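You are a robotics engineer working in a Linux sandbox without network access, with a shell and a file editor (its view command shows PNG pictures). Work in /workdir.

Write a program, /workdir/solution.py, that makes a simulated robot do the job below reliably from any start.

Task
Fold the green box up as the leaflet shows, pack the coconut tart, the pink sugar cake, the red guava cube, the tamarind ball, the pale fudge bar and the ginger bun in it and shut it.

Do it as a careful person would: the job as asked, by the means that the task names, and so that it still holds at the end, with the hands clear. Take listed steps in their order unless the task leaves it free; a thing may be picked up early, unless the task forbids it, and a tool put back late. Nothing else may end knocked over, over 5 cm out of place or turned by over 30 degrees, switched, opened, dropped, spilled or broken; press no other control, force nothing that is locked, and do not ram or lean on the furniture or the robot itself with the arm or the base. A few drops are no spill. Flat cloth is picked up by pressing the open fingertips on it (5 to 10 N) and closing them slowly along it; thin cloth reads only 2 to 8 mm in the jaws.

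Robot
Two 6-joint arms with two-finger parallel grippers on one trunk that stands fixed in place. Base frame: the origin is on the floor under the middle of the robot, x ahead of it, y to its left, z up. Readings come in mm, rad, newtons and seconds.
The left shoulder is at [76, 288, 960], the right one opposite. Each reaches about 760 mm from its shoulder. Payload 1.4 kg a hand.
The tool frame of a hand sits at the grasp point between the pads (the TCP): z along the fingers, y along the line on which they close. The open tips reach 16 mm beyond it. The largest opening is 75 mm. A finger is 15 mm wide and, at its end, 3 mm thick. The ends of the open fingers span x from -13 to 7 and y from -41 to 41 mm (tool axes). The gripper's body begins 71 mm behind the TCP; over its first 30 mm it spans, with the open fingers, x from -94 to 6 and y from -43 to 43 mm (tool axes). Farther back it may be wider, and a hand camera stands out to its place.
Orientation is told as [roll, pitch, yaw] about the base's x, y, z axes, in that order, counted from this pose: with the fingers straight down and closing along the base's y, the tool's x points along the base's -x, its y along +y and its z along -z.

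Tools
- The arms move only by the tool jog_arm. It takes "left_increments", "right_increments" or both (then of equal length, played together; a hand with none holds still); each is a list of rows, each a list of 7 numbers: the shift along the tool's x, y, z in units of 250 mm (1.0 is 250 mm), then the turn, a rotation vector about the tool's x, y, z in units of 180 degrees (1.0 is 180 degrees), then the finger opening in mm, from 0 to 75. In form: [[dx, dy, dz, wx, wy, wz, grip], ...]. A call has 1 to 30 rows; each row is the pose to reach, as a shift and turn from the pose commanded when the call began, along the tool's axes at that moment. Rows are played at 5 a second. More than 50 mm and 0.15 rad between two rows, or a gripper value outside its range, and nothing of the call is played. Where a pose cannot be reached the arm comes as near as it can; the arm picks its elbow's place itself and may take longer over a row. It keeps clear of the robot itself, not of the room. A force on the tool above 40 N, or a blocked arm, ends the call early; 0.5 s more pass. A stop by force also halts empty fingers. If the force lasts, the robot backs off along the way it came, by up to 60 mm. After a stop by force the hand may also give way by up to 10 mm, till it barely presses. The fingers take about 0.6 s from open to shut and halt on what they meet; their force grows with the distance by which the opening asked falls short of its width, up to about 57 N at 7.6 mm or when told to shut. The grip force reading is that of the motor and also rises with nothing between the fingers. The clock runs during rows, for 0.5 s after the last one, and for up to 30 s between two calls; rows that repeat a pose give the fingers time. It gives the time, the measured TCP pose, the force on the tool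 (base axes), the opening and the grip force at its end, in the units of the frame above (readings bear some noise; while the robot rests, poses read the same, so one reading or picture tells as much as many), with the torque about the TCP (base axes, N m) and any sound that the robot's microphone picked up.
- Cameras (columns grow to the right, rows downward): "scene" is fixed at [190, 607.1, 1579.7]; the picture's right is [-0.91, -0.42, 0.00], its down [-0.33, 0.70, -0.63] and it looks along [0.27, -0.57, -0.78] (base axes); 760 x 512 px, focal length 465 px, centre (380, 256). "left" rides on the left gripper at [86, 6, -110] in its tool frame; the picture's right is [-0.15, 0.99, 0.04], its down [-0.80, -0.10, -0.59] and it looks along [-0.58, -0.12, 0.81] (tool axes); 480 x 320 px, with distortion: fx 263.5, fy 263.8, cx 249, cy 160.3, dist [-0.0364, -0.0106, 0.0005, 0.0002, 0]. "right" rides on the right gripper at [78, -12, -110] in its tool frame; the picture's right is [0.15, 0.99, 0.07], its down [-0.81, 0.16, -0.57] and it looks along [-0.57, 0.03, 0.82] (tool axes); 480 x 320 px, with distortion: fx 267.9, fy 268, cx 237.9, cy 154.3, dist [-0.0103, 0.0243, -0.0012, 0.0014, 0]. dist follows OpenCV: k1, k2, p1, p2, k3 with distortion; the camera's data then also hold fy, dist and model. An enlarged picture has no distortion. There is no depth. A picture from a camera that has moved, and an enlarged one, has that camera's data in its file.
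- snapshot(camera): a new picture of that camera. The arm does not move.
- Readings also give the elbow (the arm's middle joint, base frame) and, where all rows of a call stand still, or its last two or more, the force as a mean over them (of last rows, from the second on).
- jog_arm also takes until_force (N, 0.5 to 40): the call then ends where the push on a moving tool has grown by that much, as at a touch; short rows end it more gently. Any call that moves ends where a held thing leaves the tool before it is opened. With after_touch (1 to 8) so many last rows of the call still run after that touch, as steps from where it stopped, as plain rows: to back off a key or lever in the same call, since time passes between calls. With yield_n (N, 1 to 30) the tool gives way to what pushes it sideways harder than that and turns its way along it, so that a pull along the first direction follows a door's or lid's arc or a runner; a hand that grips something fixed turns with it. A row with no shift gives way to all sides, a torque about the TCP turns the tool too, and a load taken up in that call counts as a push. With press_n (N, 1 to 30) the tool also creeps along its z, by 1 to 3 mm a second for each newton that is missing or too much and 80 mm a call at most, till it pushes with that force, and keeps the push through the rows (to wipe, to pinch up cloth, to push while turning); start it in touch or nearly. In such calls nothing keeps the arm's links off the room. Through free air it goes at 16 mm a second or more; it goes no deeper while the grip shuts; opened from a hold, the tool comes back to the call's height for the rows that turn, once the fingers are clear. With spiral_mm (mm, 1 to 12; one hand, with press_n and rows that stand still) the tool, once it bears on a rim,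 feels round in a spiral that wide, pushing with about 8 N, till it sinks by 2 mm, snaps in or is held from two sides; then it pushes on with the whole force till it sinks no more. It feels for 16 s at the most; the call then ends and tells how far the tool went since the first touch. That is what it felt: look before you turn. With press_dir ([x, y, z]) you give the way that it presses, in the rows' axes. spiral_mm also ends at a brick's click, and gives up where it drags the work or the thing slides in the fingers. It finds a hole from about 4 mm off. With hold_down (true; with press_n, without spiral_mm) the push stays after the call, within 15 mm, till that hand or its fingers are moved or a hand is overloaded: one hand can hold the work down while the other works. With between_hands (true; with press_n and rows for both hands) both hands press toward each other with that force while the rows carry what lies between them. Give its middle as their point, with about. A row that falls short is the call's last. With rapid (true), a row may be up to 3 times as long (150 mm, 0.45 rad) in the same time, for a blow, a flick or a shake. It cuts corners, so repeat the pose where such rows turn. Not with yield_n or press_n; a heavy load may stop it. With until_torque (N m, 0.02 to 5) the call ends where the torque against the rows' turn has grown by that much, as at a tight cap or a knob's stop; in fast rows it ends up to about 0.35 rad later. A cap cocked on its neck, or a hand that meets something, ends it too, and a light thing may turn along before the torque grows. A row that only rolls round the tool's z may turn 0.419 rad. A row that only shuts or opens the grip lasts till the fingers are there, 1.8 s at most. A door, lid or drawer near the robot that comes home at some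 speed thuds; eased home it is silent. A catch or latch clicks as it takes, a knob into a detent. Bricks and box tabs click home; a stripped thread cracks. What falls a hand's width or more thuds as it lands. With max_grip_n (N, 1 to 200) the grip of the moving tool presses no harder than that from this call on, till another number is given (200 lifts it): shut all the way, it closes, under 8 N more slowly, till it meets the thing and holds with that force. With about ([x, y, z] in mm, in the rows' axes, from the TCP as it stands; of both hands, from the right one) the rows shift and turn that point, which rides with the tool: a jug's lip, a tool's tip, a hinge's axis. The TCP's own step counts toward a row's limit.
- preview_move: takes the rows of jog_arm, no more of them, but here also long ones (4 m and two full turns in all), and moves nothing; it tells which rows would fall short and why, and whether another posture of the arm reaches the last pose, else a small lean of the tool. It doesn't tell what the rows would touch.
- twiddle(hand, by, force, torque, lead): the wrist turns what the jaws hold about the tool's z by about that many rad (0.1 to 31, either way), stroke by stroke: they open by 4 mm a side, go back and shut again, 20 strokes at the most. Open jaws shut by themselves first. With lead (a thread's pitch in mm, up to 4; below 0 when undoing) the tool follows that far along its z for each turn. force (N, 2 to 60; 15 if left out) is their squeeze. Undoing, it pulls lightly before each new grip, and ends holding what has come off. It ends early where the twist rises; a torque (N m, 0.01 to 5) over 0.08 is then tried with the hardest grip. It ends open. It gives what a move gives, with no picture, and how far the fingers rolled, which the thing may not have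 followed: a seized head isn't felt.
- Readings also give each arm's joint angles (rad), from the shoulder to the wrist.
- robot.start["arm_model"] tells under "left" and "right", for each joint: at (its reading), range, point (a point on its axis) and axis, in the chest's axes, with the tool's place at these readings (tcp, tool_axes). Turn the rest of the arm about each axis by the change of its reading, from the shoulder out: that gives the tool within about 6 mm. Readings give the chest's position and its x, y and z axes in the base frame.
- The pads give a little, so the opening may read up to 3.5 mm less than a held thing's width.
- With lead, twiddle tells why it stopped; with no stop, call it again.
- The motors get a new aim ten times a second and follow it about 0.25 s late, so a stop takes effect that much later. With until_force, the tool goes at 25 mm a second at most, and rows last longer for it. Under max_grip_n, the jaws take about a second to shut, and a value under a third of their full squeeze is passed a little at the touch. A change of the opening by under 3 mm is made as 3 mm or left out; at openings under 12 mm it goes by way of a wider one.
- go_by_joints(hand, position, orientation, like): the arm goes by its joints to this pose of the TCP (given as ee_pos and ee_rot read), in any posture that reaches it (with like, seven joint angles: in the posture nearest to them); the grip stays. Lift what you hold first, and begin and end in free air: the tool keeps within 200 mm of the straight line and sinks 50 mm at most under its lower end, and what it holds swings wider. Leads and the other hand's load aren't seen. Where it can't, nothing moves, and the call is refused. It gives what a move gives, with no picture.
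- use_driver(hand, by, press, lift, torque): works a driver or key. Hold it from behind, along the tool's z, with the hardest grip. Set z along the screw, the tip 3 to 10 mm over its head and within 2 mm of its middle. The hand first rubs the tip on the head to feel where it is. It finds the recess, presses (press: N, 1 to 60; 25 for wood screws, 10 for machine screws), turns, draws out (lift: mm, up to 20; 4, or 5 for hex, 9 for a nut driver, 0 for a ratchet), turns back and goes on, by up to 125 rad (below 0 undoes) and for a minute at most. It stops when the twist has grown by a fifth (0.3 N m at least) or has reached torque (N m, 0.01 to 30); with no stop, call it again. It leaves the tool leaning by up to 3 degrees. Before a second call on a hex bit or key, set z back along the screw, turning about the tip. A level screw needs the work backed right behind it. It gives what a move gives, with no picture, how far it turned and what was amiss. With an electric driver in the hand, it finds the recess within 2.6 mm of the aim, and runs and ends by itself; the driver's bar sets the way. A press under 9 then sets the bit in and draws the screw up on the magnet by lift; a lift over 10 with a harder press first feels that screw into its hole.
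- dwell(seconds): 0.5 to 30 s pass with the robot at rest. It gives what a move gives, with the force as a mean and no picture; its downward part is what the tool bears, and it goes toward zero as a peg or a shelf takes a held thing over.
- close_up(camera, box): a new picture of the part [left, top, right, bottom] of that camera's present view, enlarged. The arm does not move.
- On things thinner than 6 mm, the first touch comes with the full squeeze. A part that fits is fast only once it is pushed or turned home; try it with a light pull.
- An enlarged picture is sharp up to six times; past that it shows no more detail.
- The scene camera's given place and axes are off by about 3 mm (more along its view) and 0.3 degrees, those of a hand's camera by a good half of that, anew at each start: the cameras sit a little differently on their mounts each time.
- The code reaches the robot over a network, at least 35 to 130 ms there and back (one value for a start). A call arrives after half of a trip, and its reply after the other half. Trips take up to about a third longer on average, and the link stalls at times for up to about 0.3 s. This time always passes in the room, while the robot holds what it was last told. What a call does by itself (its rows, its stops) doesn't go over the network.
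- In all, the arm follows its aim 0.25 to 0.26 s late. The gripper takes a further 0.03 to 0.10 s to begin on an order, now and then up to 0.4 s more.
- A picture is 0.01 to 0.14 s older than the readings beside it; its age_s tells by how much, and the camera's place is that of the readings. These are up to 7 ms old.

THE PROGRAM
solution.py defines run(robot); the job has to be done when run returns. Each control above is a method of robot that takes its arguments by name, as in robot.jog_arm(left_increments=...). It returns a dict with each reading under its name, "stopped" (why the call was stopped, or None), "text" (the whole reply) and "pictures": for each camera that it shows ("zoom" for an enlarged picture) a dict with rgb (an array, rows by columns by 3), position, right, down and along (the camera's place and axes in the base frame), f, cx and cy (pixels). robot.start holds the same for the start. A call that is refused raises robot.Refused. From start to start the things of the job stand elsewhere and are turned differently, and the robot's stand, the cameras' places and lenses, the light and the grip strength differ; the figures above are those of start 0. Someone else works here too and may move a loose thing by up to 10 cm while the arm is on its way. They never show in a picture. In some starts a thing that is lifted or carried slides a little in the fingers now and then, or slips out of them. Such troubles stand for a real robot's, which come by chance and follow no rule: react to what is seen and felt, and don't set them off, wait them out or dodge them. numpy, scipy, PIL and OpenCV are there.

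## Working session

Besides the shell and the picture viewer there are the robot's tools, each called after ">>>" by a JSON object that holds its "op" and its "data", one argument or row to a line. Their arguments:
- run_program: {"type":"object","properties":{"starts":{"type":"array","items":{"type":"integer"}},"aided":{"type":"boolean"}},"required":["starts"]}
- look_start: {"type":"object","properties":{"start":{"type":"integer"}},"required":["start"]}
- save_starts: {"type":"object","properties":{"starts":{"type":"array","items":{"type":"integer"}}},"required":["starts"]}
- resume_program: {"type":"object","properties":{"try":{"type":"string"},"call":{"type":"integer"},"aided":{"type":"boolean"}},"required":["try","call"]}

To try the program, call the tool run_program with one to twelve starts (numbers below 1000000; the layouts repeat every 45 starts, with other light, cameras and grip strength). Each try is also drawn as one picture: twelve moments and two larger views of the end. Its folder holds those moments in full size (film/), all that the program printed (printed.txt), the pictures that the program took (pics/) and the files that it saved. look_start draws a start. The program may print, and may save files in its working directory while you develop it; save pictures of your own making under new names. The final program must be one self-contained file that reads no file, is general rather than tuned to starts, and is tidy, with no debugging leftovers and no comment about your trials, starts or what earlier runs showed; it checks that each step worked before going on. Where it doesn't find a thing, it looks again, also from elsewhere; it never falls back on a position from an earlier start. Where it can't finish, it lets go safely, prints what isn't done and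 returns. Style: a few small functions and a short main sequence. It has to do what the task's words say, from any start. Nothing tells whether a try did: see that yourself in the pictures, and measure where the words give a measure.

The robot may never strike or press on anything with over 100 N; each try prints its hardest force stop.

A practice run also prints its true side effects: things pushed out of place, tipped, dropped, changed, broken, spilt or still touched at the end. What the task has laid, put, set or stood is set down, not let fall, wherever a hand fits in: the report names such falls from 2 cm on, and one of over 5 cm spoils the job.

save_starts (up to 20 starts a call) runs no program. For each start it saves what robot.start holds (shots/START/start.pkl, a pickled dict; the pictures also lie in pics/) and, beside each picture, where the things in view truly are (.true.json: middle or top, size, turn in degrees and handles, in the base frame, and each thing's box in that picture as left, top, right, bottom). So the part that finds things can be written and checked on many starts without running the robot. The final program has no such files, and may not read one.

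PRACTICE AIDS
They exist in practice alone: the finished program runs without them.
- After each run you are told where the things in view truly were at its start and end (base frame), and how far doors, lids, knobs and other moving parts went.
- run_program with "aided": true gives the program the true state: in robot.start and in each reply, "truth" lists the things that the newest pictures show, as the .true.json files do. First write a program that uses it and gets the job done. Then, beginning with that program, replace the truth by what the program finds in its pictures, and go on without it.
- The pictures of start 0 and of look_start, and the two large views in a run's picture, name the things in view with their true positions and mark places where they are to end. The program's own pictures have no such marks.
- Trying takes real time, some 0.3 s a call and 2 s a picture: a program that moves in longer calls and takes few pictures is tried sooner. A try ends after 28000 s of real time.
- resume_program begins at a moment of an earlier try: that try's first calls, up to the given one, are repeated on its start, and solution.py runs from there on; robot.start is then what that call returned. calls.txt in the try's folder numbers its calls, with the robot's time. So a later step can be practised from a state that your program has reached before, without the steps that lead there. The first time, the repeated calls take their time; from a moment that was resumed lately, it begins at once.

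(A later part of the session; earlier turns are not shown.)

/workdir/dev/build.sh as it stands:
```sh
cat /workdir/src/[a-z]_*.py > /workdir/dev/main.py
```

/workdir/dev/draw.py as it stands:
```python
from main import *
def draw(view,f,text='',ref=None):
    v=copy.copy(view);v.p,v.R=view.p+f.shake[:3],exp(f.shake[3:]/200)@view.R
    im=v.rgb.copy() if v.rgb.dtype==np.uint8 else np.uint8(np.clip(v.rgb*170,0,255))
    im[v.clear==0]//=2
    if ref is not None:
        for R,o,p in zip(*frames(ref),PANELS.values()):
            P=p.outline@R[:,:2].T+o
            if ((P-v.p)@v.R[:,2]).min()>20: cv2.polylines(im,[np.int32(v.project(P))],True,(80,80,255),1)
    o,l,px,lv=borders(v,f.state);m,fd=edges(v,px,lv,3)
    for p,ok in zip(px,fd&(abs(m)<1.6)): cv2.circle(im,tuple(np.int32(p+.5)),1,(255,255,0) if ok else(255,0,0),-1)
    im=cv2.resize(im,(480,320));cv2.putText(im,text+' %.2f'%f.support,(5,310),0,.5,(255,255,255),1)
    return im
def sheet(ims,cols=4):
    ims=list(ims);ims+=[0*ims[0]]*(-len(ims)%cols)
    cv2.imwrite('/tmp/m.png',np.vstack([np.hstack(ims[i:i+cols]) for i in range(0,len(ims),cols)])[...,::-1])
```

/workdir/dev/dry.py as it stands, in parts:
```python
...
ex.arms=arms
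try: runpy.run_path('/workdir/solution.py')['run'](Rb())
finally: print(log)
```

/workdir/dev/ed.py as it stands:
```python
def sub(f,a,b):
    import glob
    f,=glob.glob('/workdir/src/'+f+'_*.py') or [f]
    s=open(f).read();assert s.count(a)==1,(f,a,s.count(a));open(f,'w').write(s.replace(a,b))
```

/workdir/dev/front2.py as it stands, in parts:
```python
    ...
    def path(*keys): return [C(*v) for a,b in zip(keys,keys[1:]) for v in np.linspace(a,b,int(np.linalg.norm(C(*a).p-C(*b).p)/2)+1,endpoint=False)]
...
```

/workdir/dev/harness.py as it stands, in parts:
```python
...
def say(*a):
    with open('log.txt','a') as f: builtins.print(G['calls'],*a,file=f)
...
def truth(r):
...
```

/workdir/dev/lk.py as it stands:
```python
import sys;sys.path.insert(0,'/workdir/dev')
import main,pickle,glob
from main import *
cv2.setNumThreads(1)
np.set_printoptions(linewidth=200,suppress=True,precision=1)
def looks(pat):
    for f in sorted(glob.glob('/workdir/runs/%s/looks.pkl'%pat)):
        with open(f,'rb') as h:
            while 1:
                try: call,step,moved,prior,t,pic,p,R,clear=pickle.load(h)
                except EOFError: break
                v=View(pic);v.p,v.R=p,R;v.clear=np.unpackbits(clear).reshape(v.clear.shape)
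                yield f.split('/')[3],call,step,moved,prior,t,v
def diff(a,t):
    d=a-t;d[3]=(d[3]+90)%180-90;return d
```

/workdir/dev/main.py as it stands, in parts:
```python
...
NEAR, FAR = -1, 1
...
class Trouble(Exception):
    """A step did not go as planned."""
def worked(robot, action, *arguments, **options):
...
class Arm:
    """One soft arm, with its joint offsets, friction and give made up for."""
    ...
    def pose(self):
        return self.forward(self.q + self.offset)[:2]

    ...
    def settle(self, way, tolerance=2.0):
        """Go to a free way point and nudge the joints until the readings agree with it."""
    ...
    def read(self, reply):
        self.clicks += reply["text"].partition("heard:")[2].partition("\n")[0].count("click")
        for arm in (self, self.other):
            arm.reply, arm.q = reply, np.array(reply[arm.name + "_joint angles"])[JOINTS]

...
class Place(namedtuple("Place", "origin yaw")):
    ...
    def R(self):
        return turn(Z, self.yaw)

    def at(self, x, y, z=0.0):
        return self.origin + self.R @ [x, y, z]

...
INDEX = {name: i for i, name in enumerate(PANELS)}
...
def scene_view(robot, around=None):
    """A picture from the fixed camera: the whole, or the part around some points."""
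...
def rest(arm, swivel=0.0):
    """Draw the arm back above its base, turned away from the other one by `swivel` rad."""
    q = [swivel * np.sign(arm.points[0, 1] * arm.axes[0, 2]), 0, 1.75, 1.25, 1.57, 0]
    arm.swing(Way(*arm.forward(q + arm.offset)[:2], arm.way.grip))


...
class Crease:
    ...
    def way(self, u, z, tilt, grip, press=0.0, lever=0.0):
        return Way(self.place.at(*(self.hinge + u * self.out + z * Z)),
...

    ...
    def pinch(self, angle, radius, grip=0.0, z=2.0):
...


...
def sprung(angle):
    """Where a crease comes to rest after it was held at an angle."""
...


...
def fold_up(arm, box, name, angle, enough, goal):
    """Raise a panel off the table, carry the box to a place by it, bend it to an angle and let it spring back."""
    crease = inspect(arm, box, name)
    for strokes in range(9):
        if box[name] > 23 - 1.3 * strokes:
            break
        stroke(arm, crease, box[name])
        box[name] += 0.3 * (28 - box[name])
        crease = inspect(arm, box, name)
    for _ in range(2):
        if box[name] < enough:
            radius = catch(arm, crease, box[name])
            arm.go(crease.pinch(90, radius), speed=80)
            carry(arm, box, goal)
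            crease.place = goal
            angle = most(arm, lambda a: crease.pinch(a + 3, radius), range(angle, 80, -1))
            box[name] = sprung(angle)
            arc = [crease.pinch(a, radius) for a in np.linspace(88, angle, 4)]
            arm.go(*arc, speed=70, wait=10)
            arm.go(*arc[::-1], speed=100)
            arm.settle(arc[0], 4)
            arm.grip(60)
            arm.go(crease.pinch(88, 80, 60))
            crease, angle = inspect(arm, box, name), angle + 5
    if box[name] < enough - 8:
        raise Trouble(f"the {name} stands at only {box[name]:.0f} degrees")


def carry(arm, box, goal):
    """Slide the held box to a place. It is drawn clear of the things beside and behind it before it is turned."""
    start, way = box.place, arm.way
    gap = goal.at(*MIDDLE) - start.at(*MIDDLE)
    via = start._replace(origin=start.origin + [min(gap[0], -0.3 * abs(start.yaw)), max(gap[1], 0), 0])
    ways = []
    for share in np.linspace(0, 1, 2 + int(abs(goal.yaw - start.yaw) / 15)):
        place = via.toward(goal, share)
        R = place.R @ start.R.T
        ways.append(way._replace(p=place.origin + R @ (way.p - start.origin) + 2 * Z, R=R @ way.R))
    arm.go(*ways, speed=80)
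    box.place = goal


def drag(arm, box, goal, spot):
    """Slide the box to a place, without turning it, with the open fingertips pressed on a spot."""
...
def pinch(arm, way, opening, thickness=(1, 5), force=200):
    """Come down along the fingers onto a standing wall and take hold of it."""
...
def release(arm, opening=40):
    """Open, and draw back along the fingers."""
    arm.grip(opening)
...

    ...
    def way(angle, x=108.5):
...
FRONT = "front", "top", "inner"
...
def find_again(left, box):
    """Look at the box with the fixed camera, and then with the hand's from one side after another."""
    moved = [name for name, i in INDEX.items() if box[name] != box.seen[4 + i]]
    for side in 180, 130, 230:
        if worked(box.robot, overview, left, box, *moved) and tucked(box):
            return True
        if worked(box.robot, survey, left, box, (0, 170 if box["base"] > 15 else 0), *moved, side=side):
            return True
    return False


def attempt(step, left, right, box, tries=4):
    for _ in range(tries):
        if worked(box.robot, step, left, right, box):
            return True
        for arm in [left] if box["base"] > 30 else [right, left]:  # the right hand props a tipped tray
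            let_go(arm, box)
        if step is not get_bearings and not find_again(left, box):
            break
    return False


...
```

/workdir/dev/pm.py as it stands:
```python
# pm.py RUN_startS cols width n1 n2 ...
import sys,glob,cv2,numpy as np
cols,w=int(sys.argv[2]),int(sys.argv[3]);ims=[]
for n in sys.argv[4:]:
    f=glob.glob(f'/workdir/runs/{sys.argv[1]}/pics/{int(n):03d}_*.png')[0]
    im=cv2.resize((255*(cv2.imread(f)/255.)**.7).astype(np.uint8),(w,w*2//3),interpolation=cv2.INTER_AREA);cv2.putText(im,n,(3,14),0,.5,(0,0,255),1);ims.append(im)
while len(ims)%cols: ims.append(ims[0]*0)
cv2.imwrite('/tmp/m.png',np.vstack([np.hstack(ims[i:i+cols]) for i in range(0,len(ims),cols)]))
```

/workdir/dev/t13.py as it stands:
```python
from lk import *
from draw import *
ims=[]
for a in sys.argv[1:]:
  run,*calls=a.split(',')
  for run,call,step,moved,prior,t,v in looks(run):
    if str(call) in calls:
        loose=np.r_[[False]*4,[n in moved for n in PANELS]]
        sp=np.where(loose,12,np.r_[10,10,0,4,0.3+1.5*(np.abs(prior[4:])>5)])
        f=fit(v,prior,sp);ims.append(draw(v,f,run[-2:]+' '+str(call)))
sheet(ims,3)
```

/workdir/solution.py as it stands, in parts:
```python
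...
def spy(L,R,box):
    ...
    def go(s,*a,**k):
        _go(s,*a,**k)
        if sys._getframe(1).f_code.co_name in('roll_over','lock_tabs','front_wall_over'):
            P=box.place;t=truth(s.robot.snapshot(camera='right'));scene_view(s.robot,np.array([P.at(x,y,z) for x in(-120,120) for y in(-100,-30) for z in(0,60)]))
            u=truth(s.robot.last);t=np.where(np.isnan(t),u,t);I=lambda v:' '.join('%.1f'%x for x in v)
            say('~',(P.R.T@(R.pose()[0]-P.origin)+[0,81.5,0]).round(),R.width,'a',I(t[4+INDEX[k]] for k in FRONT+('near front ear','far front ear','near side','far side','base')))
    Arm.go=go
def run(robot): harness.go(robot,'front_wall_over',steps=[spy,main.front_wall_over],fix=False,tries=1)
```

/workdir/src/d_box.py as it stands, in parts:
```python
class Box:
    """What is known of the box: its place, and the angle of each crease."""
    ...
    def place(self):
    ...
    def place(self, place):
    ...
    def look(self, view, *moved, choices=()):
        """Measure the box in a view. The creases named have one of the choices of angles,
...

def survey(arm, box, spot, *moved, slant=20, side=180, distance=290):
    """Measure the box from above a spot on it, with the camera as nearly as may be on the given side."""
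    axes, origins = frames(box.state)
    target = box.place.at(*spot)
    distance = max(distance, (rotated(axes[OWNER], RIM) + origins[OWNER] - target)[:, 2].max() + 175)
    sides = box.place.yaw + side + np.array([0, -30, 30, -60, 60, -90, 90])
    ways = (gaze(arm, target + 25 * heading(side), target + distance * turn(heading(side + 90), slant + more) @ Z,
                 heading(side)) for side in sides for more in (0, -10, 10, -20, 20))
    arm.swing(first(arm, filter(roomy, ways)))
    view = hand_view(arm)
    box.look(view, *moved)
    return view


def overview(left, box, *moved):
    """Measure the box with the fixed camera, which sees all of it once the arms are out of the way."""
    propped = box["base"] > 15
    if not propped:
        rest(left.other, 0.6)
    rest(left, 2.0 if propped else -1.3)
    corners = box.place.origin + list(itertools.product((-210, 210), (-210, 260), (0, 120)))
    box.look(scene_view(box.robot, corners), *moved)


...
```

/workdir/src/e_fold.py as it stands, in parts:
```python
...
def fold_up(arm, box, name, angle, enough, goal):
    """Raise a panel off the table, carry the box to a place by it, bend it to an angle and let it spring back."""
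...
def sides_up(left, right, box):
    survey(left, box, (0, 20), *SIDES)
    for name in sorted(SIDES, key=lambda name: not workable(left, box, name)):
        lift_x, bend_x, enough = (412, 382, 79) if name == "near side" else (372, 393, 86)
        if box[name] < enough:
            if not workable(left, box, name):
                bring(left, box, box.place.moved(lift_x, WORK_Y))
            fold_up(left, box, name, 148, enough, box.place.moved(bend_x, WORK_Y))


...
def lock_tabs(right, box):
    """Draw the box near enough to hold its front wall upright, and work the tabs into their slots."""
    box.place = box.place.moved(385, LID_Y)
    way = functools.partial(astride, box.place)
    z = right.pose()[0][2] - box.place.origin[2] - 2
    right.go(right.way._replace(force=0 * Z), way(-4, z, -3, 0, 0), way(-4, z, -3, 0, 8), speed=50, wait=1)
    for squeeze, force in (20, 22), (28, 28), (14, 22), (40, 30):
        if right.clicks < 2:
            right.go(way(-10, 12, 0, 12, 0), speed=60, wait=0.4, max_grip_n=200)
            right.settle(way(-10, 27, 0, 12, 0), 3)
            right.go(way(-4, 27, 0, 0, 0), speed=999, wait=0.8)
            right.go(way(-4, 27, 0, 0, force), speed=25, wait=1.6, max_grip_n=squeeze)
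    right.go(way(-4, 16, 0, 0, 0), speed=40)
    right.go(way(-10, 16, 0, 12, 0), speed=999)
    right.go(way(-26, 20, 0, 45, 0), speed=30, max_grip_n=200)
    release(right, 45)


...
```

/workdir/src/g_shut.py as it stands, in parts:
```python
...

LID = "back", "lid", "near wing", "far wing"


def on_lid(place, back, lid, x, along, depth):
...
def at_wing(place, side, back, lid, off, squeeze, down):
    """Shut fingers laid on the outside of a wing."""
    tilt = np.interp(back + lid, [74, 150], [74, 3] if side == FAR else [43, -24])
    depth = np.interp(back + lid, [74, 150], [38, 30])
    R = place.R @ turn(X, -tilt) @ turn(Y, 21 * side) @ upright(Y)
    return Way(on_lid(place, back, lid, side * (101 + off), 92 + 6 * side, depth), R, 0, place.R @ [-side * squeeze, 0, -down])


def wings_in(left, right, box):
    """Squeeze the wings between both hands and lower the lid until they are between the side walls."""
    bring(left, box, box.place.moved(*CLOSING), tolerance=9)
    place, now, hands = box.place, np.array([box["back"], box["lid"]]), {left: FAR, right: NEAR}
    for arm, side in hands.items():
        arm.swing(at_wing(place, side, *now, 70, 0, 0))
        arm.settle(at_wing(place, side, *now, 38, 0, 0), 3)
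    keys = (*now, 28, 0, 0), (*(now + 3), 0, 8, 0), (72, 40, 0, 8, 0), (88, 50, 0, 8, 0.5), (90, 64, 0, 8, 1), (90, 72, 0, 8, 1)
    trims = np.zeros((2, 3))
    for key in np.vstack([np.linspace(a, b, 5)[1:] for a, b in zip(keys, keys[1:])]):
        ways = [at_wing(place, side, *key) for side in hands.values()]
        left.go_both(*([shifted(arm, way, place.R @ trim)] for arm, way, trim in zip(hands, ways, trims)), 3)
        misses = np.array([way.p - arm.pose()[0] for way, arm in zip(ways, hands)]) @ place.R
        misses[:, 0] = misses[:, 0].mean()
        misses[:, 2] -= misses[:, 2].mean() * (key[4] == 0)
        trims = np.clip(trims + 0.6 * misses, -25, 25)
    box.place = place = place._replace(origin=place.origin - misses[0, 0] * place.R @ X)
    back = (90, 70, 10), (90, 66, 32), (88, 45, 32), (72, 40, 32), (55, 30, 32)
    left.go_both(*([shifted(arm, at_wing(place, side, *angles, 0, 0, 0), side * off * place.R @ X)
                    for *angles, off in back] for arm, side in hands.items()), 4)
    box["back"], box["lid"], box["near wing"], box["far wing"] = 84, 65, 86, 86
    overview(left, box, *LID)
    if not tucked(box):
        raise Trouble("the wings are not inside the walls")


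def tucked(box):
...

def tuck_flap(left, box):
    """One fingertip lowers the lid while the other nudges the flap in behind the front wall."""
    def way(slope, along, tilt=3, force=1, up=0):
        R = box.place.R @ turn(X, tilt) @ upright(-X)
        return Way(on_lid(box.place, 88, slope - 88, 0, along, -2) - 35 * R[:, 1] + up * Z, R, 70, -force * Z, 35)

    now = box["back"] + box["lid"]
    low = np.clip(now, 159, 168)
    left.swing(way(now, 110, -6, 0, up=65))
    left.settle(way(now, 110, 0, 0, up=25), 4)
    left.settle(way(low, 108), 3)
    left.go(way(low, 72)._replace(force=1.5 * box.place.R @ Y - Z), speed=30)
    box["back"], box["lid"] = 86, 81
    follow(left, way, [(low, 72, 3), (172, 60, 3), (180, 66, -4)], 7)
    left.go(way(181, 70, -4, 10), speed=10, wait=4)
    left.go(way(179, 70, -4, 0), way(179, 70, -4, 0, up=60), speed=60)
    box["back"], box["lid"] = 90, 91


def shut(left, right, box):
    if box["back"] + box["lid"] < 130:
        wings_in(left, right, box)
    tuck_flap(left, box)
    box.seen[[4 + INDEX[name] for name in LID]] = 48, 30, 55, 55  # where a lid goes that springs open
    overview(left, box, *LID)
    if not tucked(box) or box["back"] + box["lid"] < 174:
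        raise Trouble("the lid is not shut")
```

```bash
cd /workdir/dev && python3 - <<'E'
from ed import sub
sub('e','''    for squeeze, force in (20, 22), (28, 28), (14, 22), (40, 30):
        if right.clicks < 2:
            right.go(way(-10, 12, 0, 12, 0), speed=60, wait=0.4, max_grip_n=200)
            right.settle(way(-10, 27, 0, 12, 0), 3)
            right.go(way(-4, 27, 0, 0, 0), speed=999, wait=0.8)
            right.go(way(-4, 27, 0, 0, force), speed=25, wait=1.6, max_grip_n=squeeze)
''','''    presses = [(0, 20, 22), (0, 28, 28), (0, 14, 22), (0, 40, 30)]
    strokes = [(9, 200, 12), (8, 200, 14), (9.5, 200, 12), (7, 200, 16)]  # slack jaws let the tabs find the slots
    for gap, squeeze, force in itertools.chain(*zip(presses, strokes)):
        if right.clicks < 2:
            right.go(way(-10, 12, 0, 12.5, 0), speed=60, wait=0.4, max_grip_n=200)
            right.settle(way(-10, 27, 0, 12.5, 0), 3)
            right.go(way(-4 - gap / 2, 27, 0, gap, 0), speed=999, wait=0.8)
            right.go(way(-4 - gap / 2, 27, 0, gap, force), speed=25 - gap, wait=1.6, max_grip_n=squeeze)
''')
sub('e','''    right.go(way(-26, 20, 0, 45, 0), speed=30, max_grip_n=200)
    release(right, 45)''','''    right.go(way(-46, 22, 0, 72, 0), speed=30, max_grip_n=200)
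    release(right, 72)''')
E
sh build.sh; cd ..; python3 - <<'E'
s=open('solution.py').read()
s=s.replace(";scene_view(s.robot,np.array([P.at(x,y,z) for x in(-120,120) for y in(-100,-30) for z in(0,60)]))","").replace("[spy,main.front_wall_over]","[spy,main.front_wall_over]")
open('solution.py','w').write(s);open('dev/spy_lock.py','w').write(s)
E
```

```text
(no output)
```

>>> {"op": "resume_program", "data": {
  "try": "131_start12",
  "call": 331,
  "aided": true
}}

```text
start 12: the program ran to its end; ended at 818 s after 65 calls; force stops 1, the hardest at 40 N; side effects: none; picture: runs/135_start12/film.png
truly, at the start (base frame, mm): green box middle [471.0, 58.0, 732.0], turned 26.0 degrees; coconut tart middle [680.0, -335.0, 745.0], turned -158.0 degrees; green box inside top [471.0, 59.0, 734.0], turned 26.0 degrees; pink sugar cake middle [545.0, -337.0, 746.0], turned -179.0 degrees; red guava cube middle [605.0, -330.0, 747.0], turned -29.0 degrees; tamarind ball middle [540.0, -219.0, 749.0], turned 141.0 degrees; pale fudge bar middle [696.0, -247.0, 746.0], turned 143.0 degrees; ginger bun middle [622.0, -230.0, 746.0], turned -31.0 degrees; green box left side middle [356.0, 1.0, 732.0], turned to 0.0 degrees (shut 90.0, open 0.0); green box left back ear middle [311.0, 93.0, 732.0], turned to 0.0 degrees (shut 90.0, open 0.0); green box left front ear middle [403.0, -93.0, 732.0], turned to 0.0 degrees (shut 90.0, open 0.0); green box left lid wing middle [275.0, 189.0, 732.0], turned to 0.0 degrees (shut 90.0, open 0.0); green box back wall middle [426.0, 150.0, 732.0], turned to -0.0 degrees (shut 90.0, open 0.0); green box front wall middle [517.0, -35.0, 732.0], turned to -0.0 degrees (shut 90.0, open 0.0); green box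 lid middle [383.0, 238.0, 732.0], turned to -0.0 degrees (shut 90.0, open 0.0); green box wall top middle [528.0, -57.0, 732.0], turned to -0.0 degrees (shut 90.0, open 0.0)
truly, at the end (base frame, mm): green box middle [387.0, 159.0, 732.0], turned 0.0 degrees; coconut tart middle [680.0, -335.0, 745.0], turned -158.0 degrees; green box inside top [387.0, 160.0, 734.0], turned 0.0 degrees; pink sugar cake middle [545.0, -337.0, 746.0], turned -179.0 degrees; red guava cube middle [605.0, -330.0, 747.0], turned -29.0 degrees; tamarind ball middle [540.0, -219.0, 749.0], turned 141.0 degrees; pale fudge bar middle [696.0, -247.0, 746.0], turned 143.0 degrees; ginger bun middle [622.0, -230.0, 746.0], turned -31.0 degrees; green box left lid wing middle [269.0, 363.0, 732.0], turned to 0.0 degrees (shut 90.0, open 0.0); green box lid middle [388.0, 360.0, 732.0], turned to -0.0 degrees (shut 90.0, open 0.0); green box left back ear middle [302.0, 238.0, 757.0], turned to 87.8 degrees (shut 90.0, open 0.0); green box lid flap middle [388.0, 454.0, 732.0], turned to 0.0 degrees (shut 90.0, open 0.0); green box back wall middle [387.0, 262.0, 732.0], turned to -0.0 degrees (shut 90.0, open 0.0); green box right back ear middle [470.0, 238.0, 755.0], turned to 88.0 degrees (shut 90.0, open 0.0); green box right lid wing middle [506.0, 363.0, 733.0], turned to 0.4 degrees (shut 90.0, open 0.0); green box right side middle [494.0, 158.0, 754.0], turned to 87.6 degrees (shut 90.0, open 0.0)
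truly, parts that move: green box left side turns from 90 (shut) to 0 (open) degrees: 0 at the start, 0 to 92.2 on the way, 82 at the end; green box left back ear turns from 90 (shut) to 0 (open) degrees: 0 at the start, 0 to 88.2 on the way, 87.8 at the end; green box left front ear turns from 90 (shut) to 0 (open) degrees: 0 at the start, 0 to 90.2 on the way, 88 at the end; green box left lid wing turns from 90 (shut) to 0 (open) degrees: 0 at the start, 0 to 0 on the way, 0 at the end; green box back wall turns from 90 (shut) to 0 (open) degrees: -0 at the start, -1.5 to -0 on the way, -0 at the end; green box front wall turns from 90 (shut) to 0 (open) degrees: -0 at the start, -0 to 90.7 on the way, 52.3 at the end; green box lid turns from 90 (shut) to 0 (open) degrees: -0 at the start, -1.3 to 0.7 on the way, -0 at the end; green box wall top turns from 90 (shut) to 0 (open) degrees: -0 at the start, -0 to 73 on the way, 42.2 at the end
FAILED front_wall_over
```

```bash
cd /workdir && cut -c1-150 runs/135_start12/log.txt
```

```text
0 /workdir/runs/133_start12/front_wall_over.pkl 0.0
331 resumed 0.0
331 STEP spy t 722.5 real 0
331 STEP front_wall_over t 722.5 real 0
335   pinch w 2.1 e [-0.  0.  0.] f [0. 0. 0.]
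337 ~ [ -42. -202.  174.] 0.0 a 34.8 nan nan 88.8 nan 92.1 nan 2.0
358   follow w 40.2 e [ 2. -5. -6.] f [ 0.  6. -6.]
361 ~ [-63.  11.   4.] 40.2 a 89.1 73.0 68.0 89.6 90.5 92.0 nan 2.0
363 ~ [-61.   5.   3.] 14.3 a 89.2 71.4 102.0 89.6 89.5 92.1 nan 2.0
365 ~ [-62.   5.   3.] 14.0 a 89.2 71.0 102.6 89.6 89.5 90.9 nan 2.0
369 ~ [-65.  23.   1.] 8.5 a 90.0 69.1 111.0 89.6 89.6 88.1 nan 1.0
371 ~ [-68.   8.   4.] 12.7 a 89.6 67.2 108.0 89.6 89.6 88.0 nan 0.0
375 ~ [-66.   3.  27.] 8.5 a 90.1 67.9 112.2 89.6 89.6 88.1 nan 1.0
377 ~ [-66.  -7.  -1.] 9.0 a 90.5 68.3 111.7 89.9 89.9 88.1 nan 0.0
379 ~ [-67.  -1.   4.] 10.8 a 89.9 66.9 111.2 89.6 89.6 88.0 nan 0.0
381 stop go stopped in row 3 (right hand): the held thing left the tool; the commanded pose is now the measured 
383 ~ [-67.   2.  25.] 9.2 a 90.1 68.1 111.9 89.6 nan 88.0 nan 1.0
385 ~ [-68.  -7.   2.] 8.5 a 90.5 68.0 112.1 89.9 89.9 88.1 nan 0.0
386 stop go stopped in row 2 (right hand): the force on the tool passed its limit at 40 N (the readings are from
386 !! front_wall_over: stopped in row 2 (right hand): the force on the tool passed its limit at 40 N (the readings are from after the stop); the comm
```

```bash
cd /workdir && cat > solution.py <<'E'
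import sys
sys.path.insert(0,'/workdir/dev')
import harness,main
from harness import *
main.find_again=lambda *a:False
def stop(*a): raise KeyError
main.lock_tabs=stop
def spy(L,R,box):
    _play=Arm.play;n=[0]
    def play(s,path,options,others=None):
        f=sys._getframe(2).f_code.co_name
        if f not in('roll_over','follow'): return _play(s,path,options,others)
        for i in range(0,len(path),8):
            _play(s,path[i:i+8],options);n[0]+=1
            if f=='follow' and n[0]%4: continue
            P=box.place;t=truth(s.robot.snapshot(camera='right'));scene_view(s.robot,np.array([P.at(x,y,z) for x in(50,125) for y in(-100,20) for z in(0,60)]))
            u=truth(s.robot.last);t=np.where(np.isnan(t),u,t);I=lambda v:' '.join('%.1f'%x for x in v)
            say('~',(P.R.T@(R.pose()[0]-P.origin)+[0,81.5,0]).round(),R.width,'a',I(t[4+INDEX[k]] for k in FRONT+('near front ear','far front ear','near side','far side','base')))
    Arm.play=play
def run(robot): harness.go(robot,'front_wall_over',steps=[spy,main.front_wall_over],fix=False,tries=1)
E
cp solution.py dev/spy_far.py
```

```text
(no output)
```

>>> {"op": "resume_program", "data": {
  "try": "131_start12",
  "call": 331,
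  "aided": true
}}

```text
start 12: the program ran to its end; ended at 787 s after 81 calls; force stops 0; side effects: sweet box is still touched; sweet box front is still touched; sweet box inner is still touched; picture: runs/136_start12/film.png
truly, at the start (base frame, mm): green box middle [471.0, 58.0, 732.0], turned 26.0 degrees; coconut tart middle [680.0, -335.0, 745.0], turned -158.0 degrees; green box inside top [471.0, 59.0, 734.0], turned 26.0 degrees; pink sugar cake middle [545.0, -337.0, 746.0], turned -179.0 degrees; red guava cube middle [605.0, -330.0, 747.0], turned -29.0 degrees; tamarind ball middle [540.0, -219.0, 749.0], turned 141.0 degrees; pale fudge bar middle [696.0, -247.0, 746.0], turned 143.0 degrees; ginger bun middle [622.0, -230.0, 746.0], turned -31.0 degrees; green box left side middle [356.0, 1.0, 732.0], turned to 0.0 degrees (shut 90.0, open 0.0); green box left back ear middle [311.0, 93.0, 732.0], turned to 0.0 degrees (shut 90.0, open 0.0); green box left front ear middle [403.0, -93.0, 732.0], turned to 0.0 degrees (shut 90.0, open 0.0); green box left lid wing middle [275.0, 189.0, 732.0], turned to 0.0 degrees (shut 90.0, open 0.0); green box back wall middle [426.0, 150.0, 732.0], turned to -0.0 degrees (shut 90.0, open 0.0); green box front wall middle [517.0, -35.0, 732.0], turned to -0.0 degrees (shut 90.0, open 0.0); green box lid middle [383.0, 238.0, 732.0], turned to -0.0 degrees (shut 90.0, open 0.0); green box wall top middle [528.0, -57.0, 732.0], turned to -0.0 degrees (shut 90.0, open 0.0)
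truly, at the end (base frame, mm): green box middle [390.0, 245.0, 735.0], turned 0.0 degrees; coconut tart middle [680.0, -335.0, 745.0], turned -158.0 degrees; green box inside top [390.0, 246.0, 736.0], turned 0.0 degrees; pink sugar cake middle [545.0, -337.0, 746.0], turned -179.0 degrees; red guava cube middle [605.0, -330.0, 747.0], turned -29.0 degrees; tamarind ball middle [540.0, -219.0, 749.0], turned 141.0 degrees; pale fudge bar middle [696.0, -247.0, 746.0], turned 143.0 degrees; ginger bun middle [622.0, -230.0, 746.0], turned -31.0 degrees; green box left front ear middle [310.0, 167.0, 754.0], turned to 89.6 degrees (shut 90.0, open 0.0); green box front wall middle [389.0, 163.0, 757.0], turned to 89.2 degrees (shut 90.0, open 0.0); green box inner wall middle [389.0, 172.0, 759.0], turned to 102.6 degrees (shut 90.0, open 0.0); green box wall top middle [389.0, 166.0, 779.0], turned to 71.0 degrees (shut 90.0, open 0.0); green box left back ear middle [309.0, 324.0, 753.0], turned to 88.2 degrees (shut 90.0, open 0.0); green box left side middle [284.0, 246.0, 754.0], turned to 91.0 degrees (shut 90.0, open 0.0); green box right front ear middle [469.0, 166.0, 760.0], turned to 89.5 degrees (shut 90.0, open 0.0); green box back wall middle [391.0, 348.0, 735.0], turned to 0.1 degrees (shut 90.0, open 0.0)
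truly, parts that move: green box left side turns from 90 (shut) to 0 (open) degrees: 0 at the start, 0 to 92.2 on the way, 91 at the end; green box left back ear turns from 90 (shut) to 0 (open) degrees: 0 at the start, 0 to 88.2 on the way, 88.2 at the end; green box left front ear turns from 90 (shut) to 0 (open) degrees: 0 at the start, 0 to 90.2 on the way, 89.6 at the end; green box left lid wing turns from 90 (shut) to 0 (open) degrees: 0 at the start, 0 to 0 on the way, 0 at the end; green box back wall turns from 90 (shut) to 0 (open) degrees: -0 at the start, -0 to 0.1 on the way, 0.1 at the end; green box front wall turns from 90 (shut) to 0 (open) degrees: -0 at the start, -0 to 90.7 on the way, 89.2 at the end; green box lid turns from 90 (shut) to 0 (open) degrees: -0 at the start, -0 to -0 on the way, -0 at the end; green box wall top turns from 90 (shut) to 0 (open) degrees: -0 at the start, -0 to 75.2 on the way, 71 at the end
FAILED front_wall_over
```

```bash
cd /workdir && grep '~' runs/136_start12/log.txt; ls runs/136_start12/pics | grep zoom.png | tr '\n' ' '
```

```text
340 ~ [ -70. -107.   54.] 20.0 a 34.8 1.4 1.4 88.8 nan 92.1 nan 2.0
347 ~ [-65. -62.  47.] 26.0 a 46.3 1.9 1.5 88.8 nan 92.2 nan 2.0
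354 ~ [-66. -42.  58.] 31.5 a 64.3 3.4 2.3 88.8 nan 92.2 nan 2.0
361 ~ [-66. -15.  68.] 39.3 a 88.4 4.5 3.3 89.5 89.4 92.2 nan 2.0
368 ~ [-65.  -8.  60.] 39.1 a 90.7 11.9 8.6 90.1 90.5 92.2 nan 2.0
375 ~ [-66.   6.  54.] 39.1 a 90.7 40.8 11.6 90.2 92.1 92.2 nan 2.0
381 ~ [-62.  15.  30.] 39.8 a 89.8 71.8 31.9 90.2 91.5 92.1 nan 2.0
385 ~ [-62.  12.   7.] 39.8 a 89.2 73.1 67.9 89.6 90.9 92.0 nan 2.0
389 ~ [-62.  12.   5.] 39.3 a 88.9 73.9 68.1 89.6 90.7 92.0 nan 2.0
393 ~ [-62.  11.   4.] 39.3 a 88.8 74.4 68.2 89.6 90.6 92.0 nan 2.0
397 ~ [-62.  11.   4.] 39.1 a 88.7 74.4 68.2 89.6 90.5 92.0 nan 2.0
401 ~ [-62.  11.   2.] 36.3 a 88.5 75.2 73.4 89.6 90.5 92.0 nan 2.0
405 ~ [-61.   5.   2.] 15.4 a 88.9 73.6 97.6 89.6 89.5 92.0 nan 2.0
409 ~ [-61.   6.   3.] 14.5 a 89.1 72.1 100.4 89.6 89.5 92.1 nan 2.0
            ~~~~~~~^^^^^^^^^^^^^^^^^^^^
       ~~~~~~^^^^^^^^^^^^^^^^^^^^^^^^^^^^^^^^^^^
    ~~~~~~^^^^^^^^^^^^^^^^^^^^^^^
    ~~~~~~~~~^^^^^^^^^^^^
389_zoom.png 396_zoom.png 403_zoom.png 410_zoom.png 417_zoom.png 424_zoom.png 430_zoom.png 434_zoom.png 438_zoom.png 442_zoom.png 446_zoom.png 450_zoom.png 454_zoom.png 458_zoom.png 
```

```bash
cd /workdir/dev && python3 pm.py 136_start12 2 660 410 424 430 442
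```

```text
(no output)
```

View /tmp/m.png

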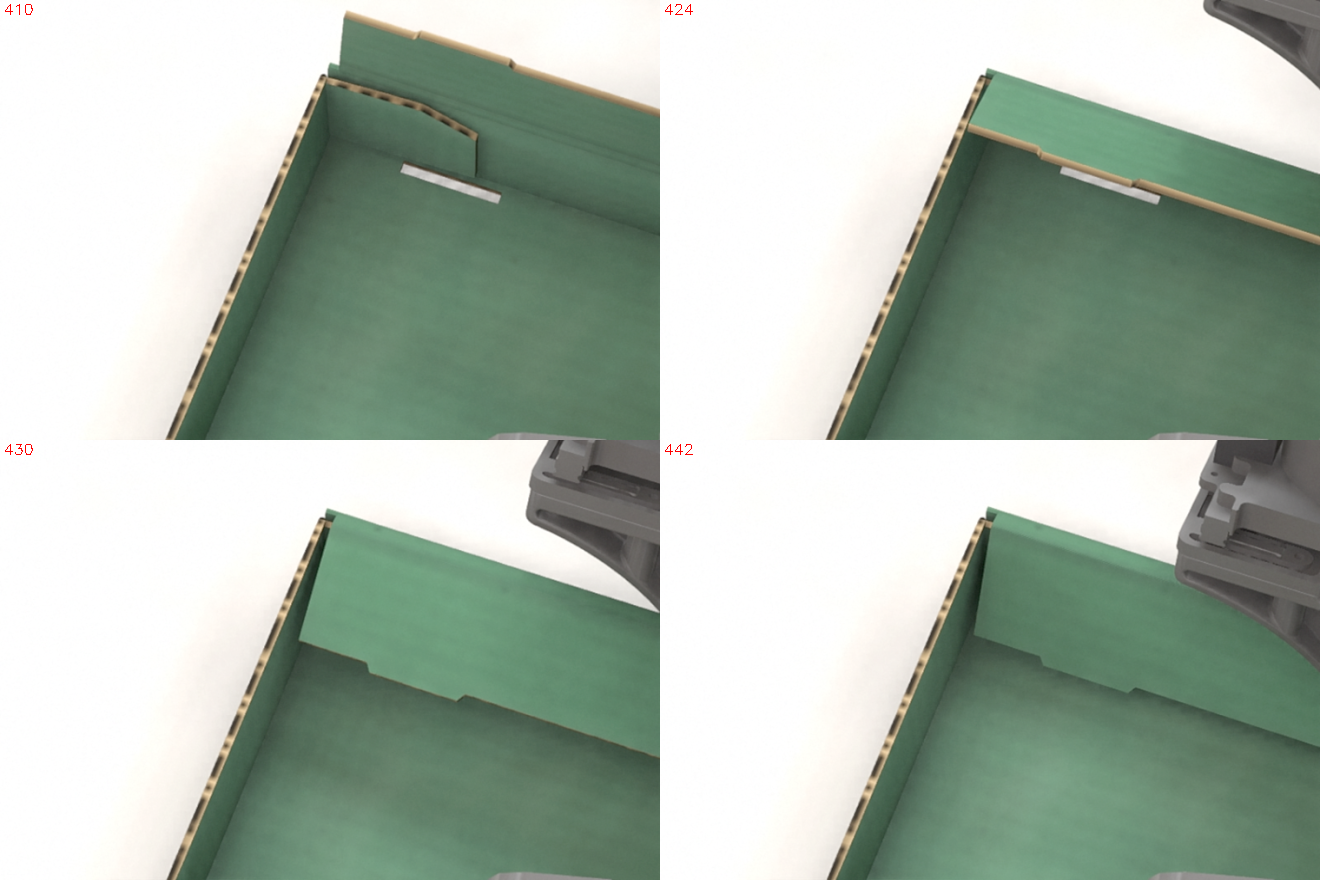

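```bash
cd /workdir/dev && python3 - <<'E'
from ed import sub
s=open('/workdir/src/e_fold.py').read()
a=s.index('    presses = [');b=s.index('    right.go(way(-4, 16, 0, 0, 0), speed=40)')
s=s[:a]+'''    for squeeze, force in (20, 22), (28, 28), (14, 22), (40, 30):
        if right.clicks < 2:
            right.go(way(-10, 12, 0, 12, 0), speed=60, wait=0.4, max_grip_n=200)
            right.settle(way(-10, 27, 0, 12, 0), 3)
            right.go(way(-4, 27, 0, 0, 0), speed=999, wait=0.8)
            right.go(way(-4, 27, 0, 0, force), speed=25, wait=1.6, max_grip_n=squeeze)
'''+s[b:]
open('/workdir/src/e_fold.py','w').write(s)
sub('e','fold_up(left, box, name, 148, enough','fold_up(left, box, name, 154, enough')
E
sed -n '/STEP sides_up/,$p' ../runs/131_start16/log.txt | cut -c1-200 | head -30; grep -n "" ../runs/131_start16/calls.txt | sed -n '100,125p' | cut -c1-260
```

```text
80 STEP sides_up t 184.1 real 168
82 look [407. 203. 195.] err [ 2.4  2.4 -0.1] sup 0.80 {'near side': (2, 0), 'far side': (-1, 0)} 
85 look [408. 202. 195.] err [4.1 1.2 0.2] sup 0.70 {'near side': (0, 0)} 
95 look [410. 200. 195.] err [ 4.3 -1.7 -0.2] sup 0.76 {'near side': (5, 5)} 
106 look [412. 201. 195.] err [ 4.1 -1.  -0.2] sup 0.75 {'near side': (7, 6)} 
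115 look [414. 201. 195.] err [ 4.2 -0.6 -0. ] sup 0.73 {'near side': (10, 10)} 
126 look [416. 201. 195.] err [ 4.1 -2.1  0.1] sup 0.74 {'near side': (14, 12)} 
135 look [416. 202. 195.] err [ 5.  -0.8 -0.7] sup 0.75 {'near side': (16, 14)} 
147 look [418. 202. 195.] err [ 5.7 -2.1 -0.5] sup 0.74 {'near side': (18, 16)} 
152   catch w 2.2 e [-2. -1.  6.] f [0. 0. 0.]
154 stop go stopped in row 16 (left hand): the held thing left the tool; the commanded pose is now the measured 
166 look [382. 280.   0.] err [  37.6 -105.7  -18. ] sup 0.34 {} the box does not look as it should
166 !! sides_up: the box does not look as it should
176 look [382. 280.   0.] err [  37.6 -105.7  -18. ] sup 0.29 {} the box does not look as it should
176 !! overview: the box does not look as it should
178 look [382. 280.   0.] err [  37.6 -105.7  -18. ] sup 0.32 {'near side': (80, 47)} the box does not look as it should
178 !! survey: the box does not look as it should
182 look [382. 280.   0.] err [  37.6 -105.7  -18. ] sup 0.29 {} the box does not look as it should
182 !! overview: the box does not look as it should
184 look [382. 280.   0.] err [  37.6 -105.7  -18. ] sup 0.31 {'near side': (80, 47)} the box does not look as it should
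184 !! survey: the box does not look as it should
188 look [382. 280.   0.] err [  37.6 -105.7  -18. ] sup 0.30 {} the box does not look as it should
188 !! overview: the box does not look as it should
190 look [382. 280.   0.] err [  37.6 -105.7  -18. ] sup 0.21 {} the box does not look as it should
190 !! survey: the box does not look as it should
100:100 229.5 s jog_arm
101:101 236.4 s jog_arm
102:102 241.9 s jog_arm
103:103 243.5 s jog_arm
104:104 245.9 s jog_arm
105:105 246.9 s jog_arm
106:106 247.0 s snapshot
107:107 248.5 s jog_arm
108:108 249.9 s jog_arm
109:109 252.5 s jog_arm
110:110 259.2 s jog_arm
111:111 264.9 s jog_arm
112:112 266.4 s jog_arm
113:113 268.8 s jog_arm
114:114 269.8 s jog_arm
115:115 269.9 s snapshot
116:116 271.5 s jog_arm
117:117 272.9 s jog_arm
118:118 273.8 s jog_arm
119:119 274.8 s jog_arm
120:120 277.4 s jog_arm
121:121 284.0 s jog_arm
122:122 289.6 s jog_arm
123:123 291.2 s jog_arm
124:124 293.6 s jog_arm
125:125 294.6 s jog_arm
```

```bash
cd /workdir/dev && python3 - <<'E'
from ed import sub
sub('e','''    arm.go(*ways, speed=80)
    box.place = goal
''','''    arm.go(*ways, speed=80)
    if arm.width < 1:
        raise Trouble("the box slipped out")
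    box.place = goal
''')
sub('e','''            arm.go(crease.pinch(90, radius), speed=80)
''','''            arm.go(crease.pinch(90, radius), speed=80)
            box[name] = max(box[name], sprung(84))
''')
s=open('/workdir/src/d_box.py').read()
s=s.replace('''def survey(arm, box, spot, *moved, slant=20, side=180, distance=290):''','''def survey(arm, box, spot, *moved, slant=20, side=180, distance=290, choices=()):''')
s=s.replace('''    box.look(view, *moved)
    return view''','''    box.look(view, *moved, choices=choices)
    return view''')
s=s.replace('def overview(left, box, *moved):','def overview(left, box, *moved, choices=()):')
s=s.replace('''    corners = box.place.origin + list(itertools.product((-210, 210), (-210, 260), (0, 120)))
    box.look(scene_view(box.robot, corners), *moved)''','''    corners = box.place.origin * Z + list(itertools.product((200, 680), (-120, 600), [0]))
    box.look(scene_view(box.robot, corners), *moved, choices=choices)''')
open('/workdir/src/d_box.py','w').write(s)
s=open('/workdir/src/g_shut.py').read()
s=s.replace('''LID = "back", "lid", "near wing", "far wing"
''','''LID = "back", "lid", "near wing", "far wing"
STANDING, HALF_SHUT, AJAR, SHUT = LID_POSES = (48, 28, 55, 55), (82, 61, 87, 87), (86, 80, 87, 87), (89, 93, 87, 87)
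''')
s=s.replace('''[74, 3] if side == FAR else [43, -24])
    depth = np.interp(back + lid, [74, 150], [38, 30])''','''[74, 3] if side == FAR else [45, -24])
    depth = np.interp(back + lid, [74, 150], [24 if side == FAR else 14, 30])''')
a=s.index('    box["back"], box["lid"], box["near wing"], box["far wing"] = 84');b=s.index('def tuck_flap')
s=s[:a]+'\n\n'+s[b:]
s=s.replace('''    box["back"], box["lid"] = 86, 81
''','').replace('''    box["back"], box["lid"] = 90, 91
''','')
a=s.index('def shut(')
s=s[:a]+'''def lid_slope(left, right, box):
    """Find the box from above, and measure from the side how far its lid is down."""
    overview(left, box, *LID, choices=LID_POSES)
    if box["back"] + box["lid"] > 125:
        rest(left, 0.8)
        survey(right, box, (0, -10, 45), *LID, slant=58, distance=310, choices=LID_POSES[1:])
        rest(right, 0.6)
    return box["back"] + box["lid"]


def shut(left, right, box):
    for _ in range(4):
        slope = lid_slope(left, right, box)
        if slope > 177:
            return
        (wings_in if slope < 125 else tuck_flap)(left, right, box)
    raise Trouble("the lid is not shut")
'''
s=s.replace('def tuck_flap(left, box):','def tuck_flap(left, right, box):')
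open('/workdir/src/g_shut.py','w').write(s)
sub('z','''        if worked(box.robot, overview, left, box, *moved) and tucked(box):
            return True
''','''        worked(box.robot, overview, left, box, *moved)
''')
sub('z','if step is not get_bearings and not','if step not in (get_bearings, shut) and not')
E
sh build.sh; sed -n '/^def at_wing/,$p' ../src/g_shut.py
cat > t17.py <<'E'
from lk import *
_m=main.misfit;rec=[]
def m(v,s): r=_m(v,s);rec.append((s.state,s.support,r));return r
main.misfit=m
for run,call,step,moved,prior,t,v in looks(sys.argv[1]):
    v.fixed=v.p[2]>1400
    if step=='shut': continue
    b=Box(None);b.state=prior.copy();b.seen=prior.copy();rec.clear();ok=1
    try: b.look(v,*moved)
    except Trouble as e: ok=0
    st,sup,mis=max(rec,key=lambda r:r[1]-r[2]);d=diff(st,t)
    if sup<0.5 or not ok or mis>0.06: print(run[4:],call,step,ok,'sup %.2f mis %.3f'%(sup,mis),d[[0,1,3]].round(),np.nanmax(np.abs(d[4:])).round(),'scene'*v.fixed)
E
python3 t17.py '131_start1[2567]'
```

```text
def at_wing(place, side, back, lid, off, squeeze, down):
    """Shut fingers laid on the outside of a wing."""
    tilt = np.interp(back + lid, [74, 150], [74, 3] if side == FAR else [45, -24])
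    depth = np.interp(back + lid, [74, 150], [24 if side == FAR else 14, 30])
    R = place.R @ turn(X, -tilt) @ turn(Y, 21 * side) @ upright(Y)
    return Way(on_lid(place, back, lid, side * (101 + off), 92 + 6 * side, depth), R, 0, place.R @ [-side * squeeze, 0, -down])


def wings_in(left, right, box):
    """Squeeze the wings between both hands and lower the lid until they are between the side walls."""
    bring(left, box, box.place.moved(*CLOSING), tolerance=9)
    place, now, hands = box.place, np.array([box["back"], box["lid"]]), {left: FAR, right: NEAR}
    for arm, side in hands.items():
        arm.swing(at_wing(place, side, *now, 70, 0, 0))
        arm.settle(at_wing(place, side, *now, 38, 0, 0), 3)
    keys = (*now, 28, 0, 0), (*(now + 3), 0, 8, 0), (72, 40, 0, 8, 0), (88, 50, 0, 8, 0.5), (90, 64, 0, 8, 1), (90, 72, 0, 8, 1)
    trims = np.zeros((2, 3))
    for key in np.vstack([np.linspace(a, b, 5)[1:] for a, b in zip(keys, keys[1:])]):
        ways = [at_wing(place, side, *key) for side in hands.values()]
        left.go_both(*([shifted(arm, way, place.R @ trim)] for arm, way, trim in zip(hands, ways, trims)), 3)
        misses = np.array([way.p - arm.pose()[0] for way, arm in zip(ways, hands)]) @ place.R
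        misses[:, 0] = misses[:, 0].mean()
        misses[:, 2] -= misses[:, 2].mean() * (key[4] == 0)
        trims = np.clip(trims + 0.6 * misses, -25, 25)
    box.place = place = place._replace(origin=place.origin - misses[0, 0] * place.R @ X)
    back = (90, 70, 10), (90, 66, 32), (88, 45, 32), (72, 40, 32), (55, 30, 32)
    left.go_both(*([shifted(arm, at_wing(place, side, *angles, 0, 0, 0), side * off * place.R @ X)
                    for *angles, off in back] for arm, side in hands.items()), 4)


def tuck_flap(left, right, box):
    """One fingertip lowers the lid while the other nudges the flap in behind the front wall."""
    def way(slope, along, tilt=3, force=1, up=0):
        R = box.place.R @ turn(X, tilt) @ upright(-X)
        return Way(on_lid(box.place, 88, slope - 88, 0, along, -2) - 35 * R[:, 1] + up * Z, R, 70, -force * Z, 35)

    now = box["back"] + box["lid"]
    low = np.clip(now, 159, 168)
    left.swing(way(now, 110, -6, 0, up=65))
    left.settle(way(now, 110, 0, 0, up=25), 4)
    left.settle(way(low, 108), 3)
    left.go(way(low, 72)._replace(force=1.5 * box.place.R @ Y - Z), speed=30)
    follow(left, way, [(low, 72, 3), (172, 60, 3), (180, 66, -4)], 7)
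    left.go(way(181, 70, -4, 10), speed=10, wait=4)
    left.go(way(179, 70, -4, 0), way(179, 70, -4, 0, up=60), speed=60)


def lid_slope(left, right, box):
    """Find the box from above, and measure from the side how far its lid is down."""
    overview(left, box, *LID, choices=LID_POSES)
    if box["back"] + box["lid"] > 125:
        rest(left, 0.8)
        survey(right, box, (0, -10, 45), *LID, slant=58, distance=310, choices=LID_POSES[1:])
        rest(right, 0.6)
    return box["back"] + box["lid"]


def shut(left, right, box):
    for _ in range(4):
        slope = lid_slope(left, right, box)
        if slope > 177:
            return
        (wings_in if slope < 125 else tuck_flap)(left, right, box)
    raise Trouble("the lid is not shut")Traceback (most recent call last):
  File "/workdir/dev/t17.py", line 12, in <module>
    if sup<0.5 or not ok or mis>0.06: print(run[4:],call,step,ok,'sup %.2f mis %.3f'%(sup,mis),d[[0,1,3]].round(),np.nanmax(np.abs(d[4:])).round(),'scene'*v.fixed)
                                                                                                                                                   ~~~~~~~^~~~~~~~
TypeError: can't multiply sequence by non-int of type 'numpy.bool'
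```

```bash
cd /workdir/dev && sed -i "s/v.fixed=v.p\[2\]>1400/v.fixed=bool(v.p[2]>1400)/" t17.py && timeout 560 python3 t17.py '131_start1[2567]'
```

```text
start12 396 front_wall_over 0 sup 0.00 mis 0.000 [-257.  104.    5.] 78.0 
start12 405 front_wall_over 0 sup 0.00 mis 0.701 [543. 836.  -1.] 82.0 scene
start12 407 front_wall_over 0 sup 0.00 mis 0.000 [-205.  529.   26.] 82.0 
start12 411 front_wall_over 0 sup 0.00 mis 0.698 [543. 836.  -2.] 82.0 scene
start12 413 front_wall_over 0 sup 0.00 mis 0.000 [-125.  753.   70.] 82.0 
start12 417 front_wall_over 0 sup 0.00 mis 0.703 [543. 836.  -2.] 82.0 scene
start12 419 front_wall_over 0 sup 0.00 mis 0.000 [-253.  774.   10.] 82.0 
start15 586 flap_in 1 sup 0.85 mis 0.079 [-1. -1.  1.] 2.0 
start15 588 flap_in 1 sup 0.50 mis 0.002 [2. 1. 0.] 2.0 
start15 630 flap_in 0 sup 0.32 mis 0.004 [-2.  1. -0.] 2.0 
start15 634 flap_in 1 sup 0.85 mis 0.077 [-1. -3. -0.] 2.0 
start15 636 flap_in 1 sup 0.49 mis 0.002 [ 1. -1.  1.] 2.0 
start15 638 flap_in 0 sup 0.33 mis 0.009 [-0. -0.  0.] 2.0 
start15 645 flap_in 1 sup 0.87 mis 0.077 [-0. -4.  0.] 2.0 
start15 649 flap_in 0 sup 0.28 mis 0.008 [-1.  1. -0.] 2.0 
start15 656 flap_in 1 sup 0.86 mis 0.078 [ 0. -2.  0.] 2.0 
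start15 658 flap_in 1 sup 0.48 mis 0.001 [ 2. -1.  0.] 2.0 
start16 166 sides_up 0 sup 0.34 mis 0.025 [  24. -145.    4.] 1.0 
start16 178 sides_up 0 sup 0.26 mis 0.020 [  43. -141.  -15.] 39.0 
start16 184 sides_up 0 sup 0.31 mis 0.042 [  40. -125.   -6.] 26.0 
start16 190 sides_up 0 sup 0.20 mis 0.109 [  41. -125.   -7.] 1.0 
start17 539 flap_in 1 sup 0.49 mis 0.004 [-2.  1. -0.] 2.0 
start17 676 pack 1 sup 0.53 mis 0.091 [-1.  1. -0.] 1.0 
start17 689 pack 1 sup 0.55 mis 0.090 [-1.  1. -0.] 1.0 
start17 717 pack 1 sup 0.56 mis 0.107 [ 0.  0. -0.] 1.0 
start17 750 pack 1 sup 0.56 mis 0.127 [-0.  0.  1.] 1.0 
start17 779 pack 1 sup 0.56 mis 0.151 [-0.  0.  0.] 1.0 
start17 792 lid_over 1 sup 0.57 mis 0.096 [3. 1. 0.] 5.0 
```

```bash
cd /workdir/dev && python3 t13.py 131_start15,630,636,649; sed -i 's/if sup<0.5 or/if v.fixed or sup<0.5 or/' t17.py; python3 t17.py 131_start16 | grep scene
```

```text
start16 176 sides_up 1 sup 0.93 mis 0.026 [ 1. -0. -0.] 1.0 scene
start16 182 sides_up 1 sup 0.93 mis 0.026 [ 1. -0. -0.] 1.0 scene
start16 188 sides_up 1 sup 0.93 mis 0.026 [ 1. -0. -0.] 1.0 scene
```

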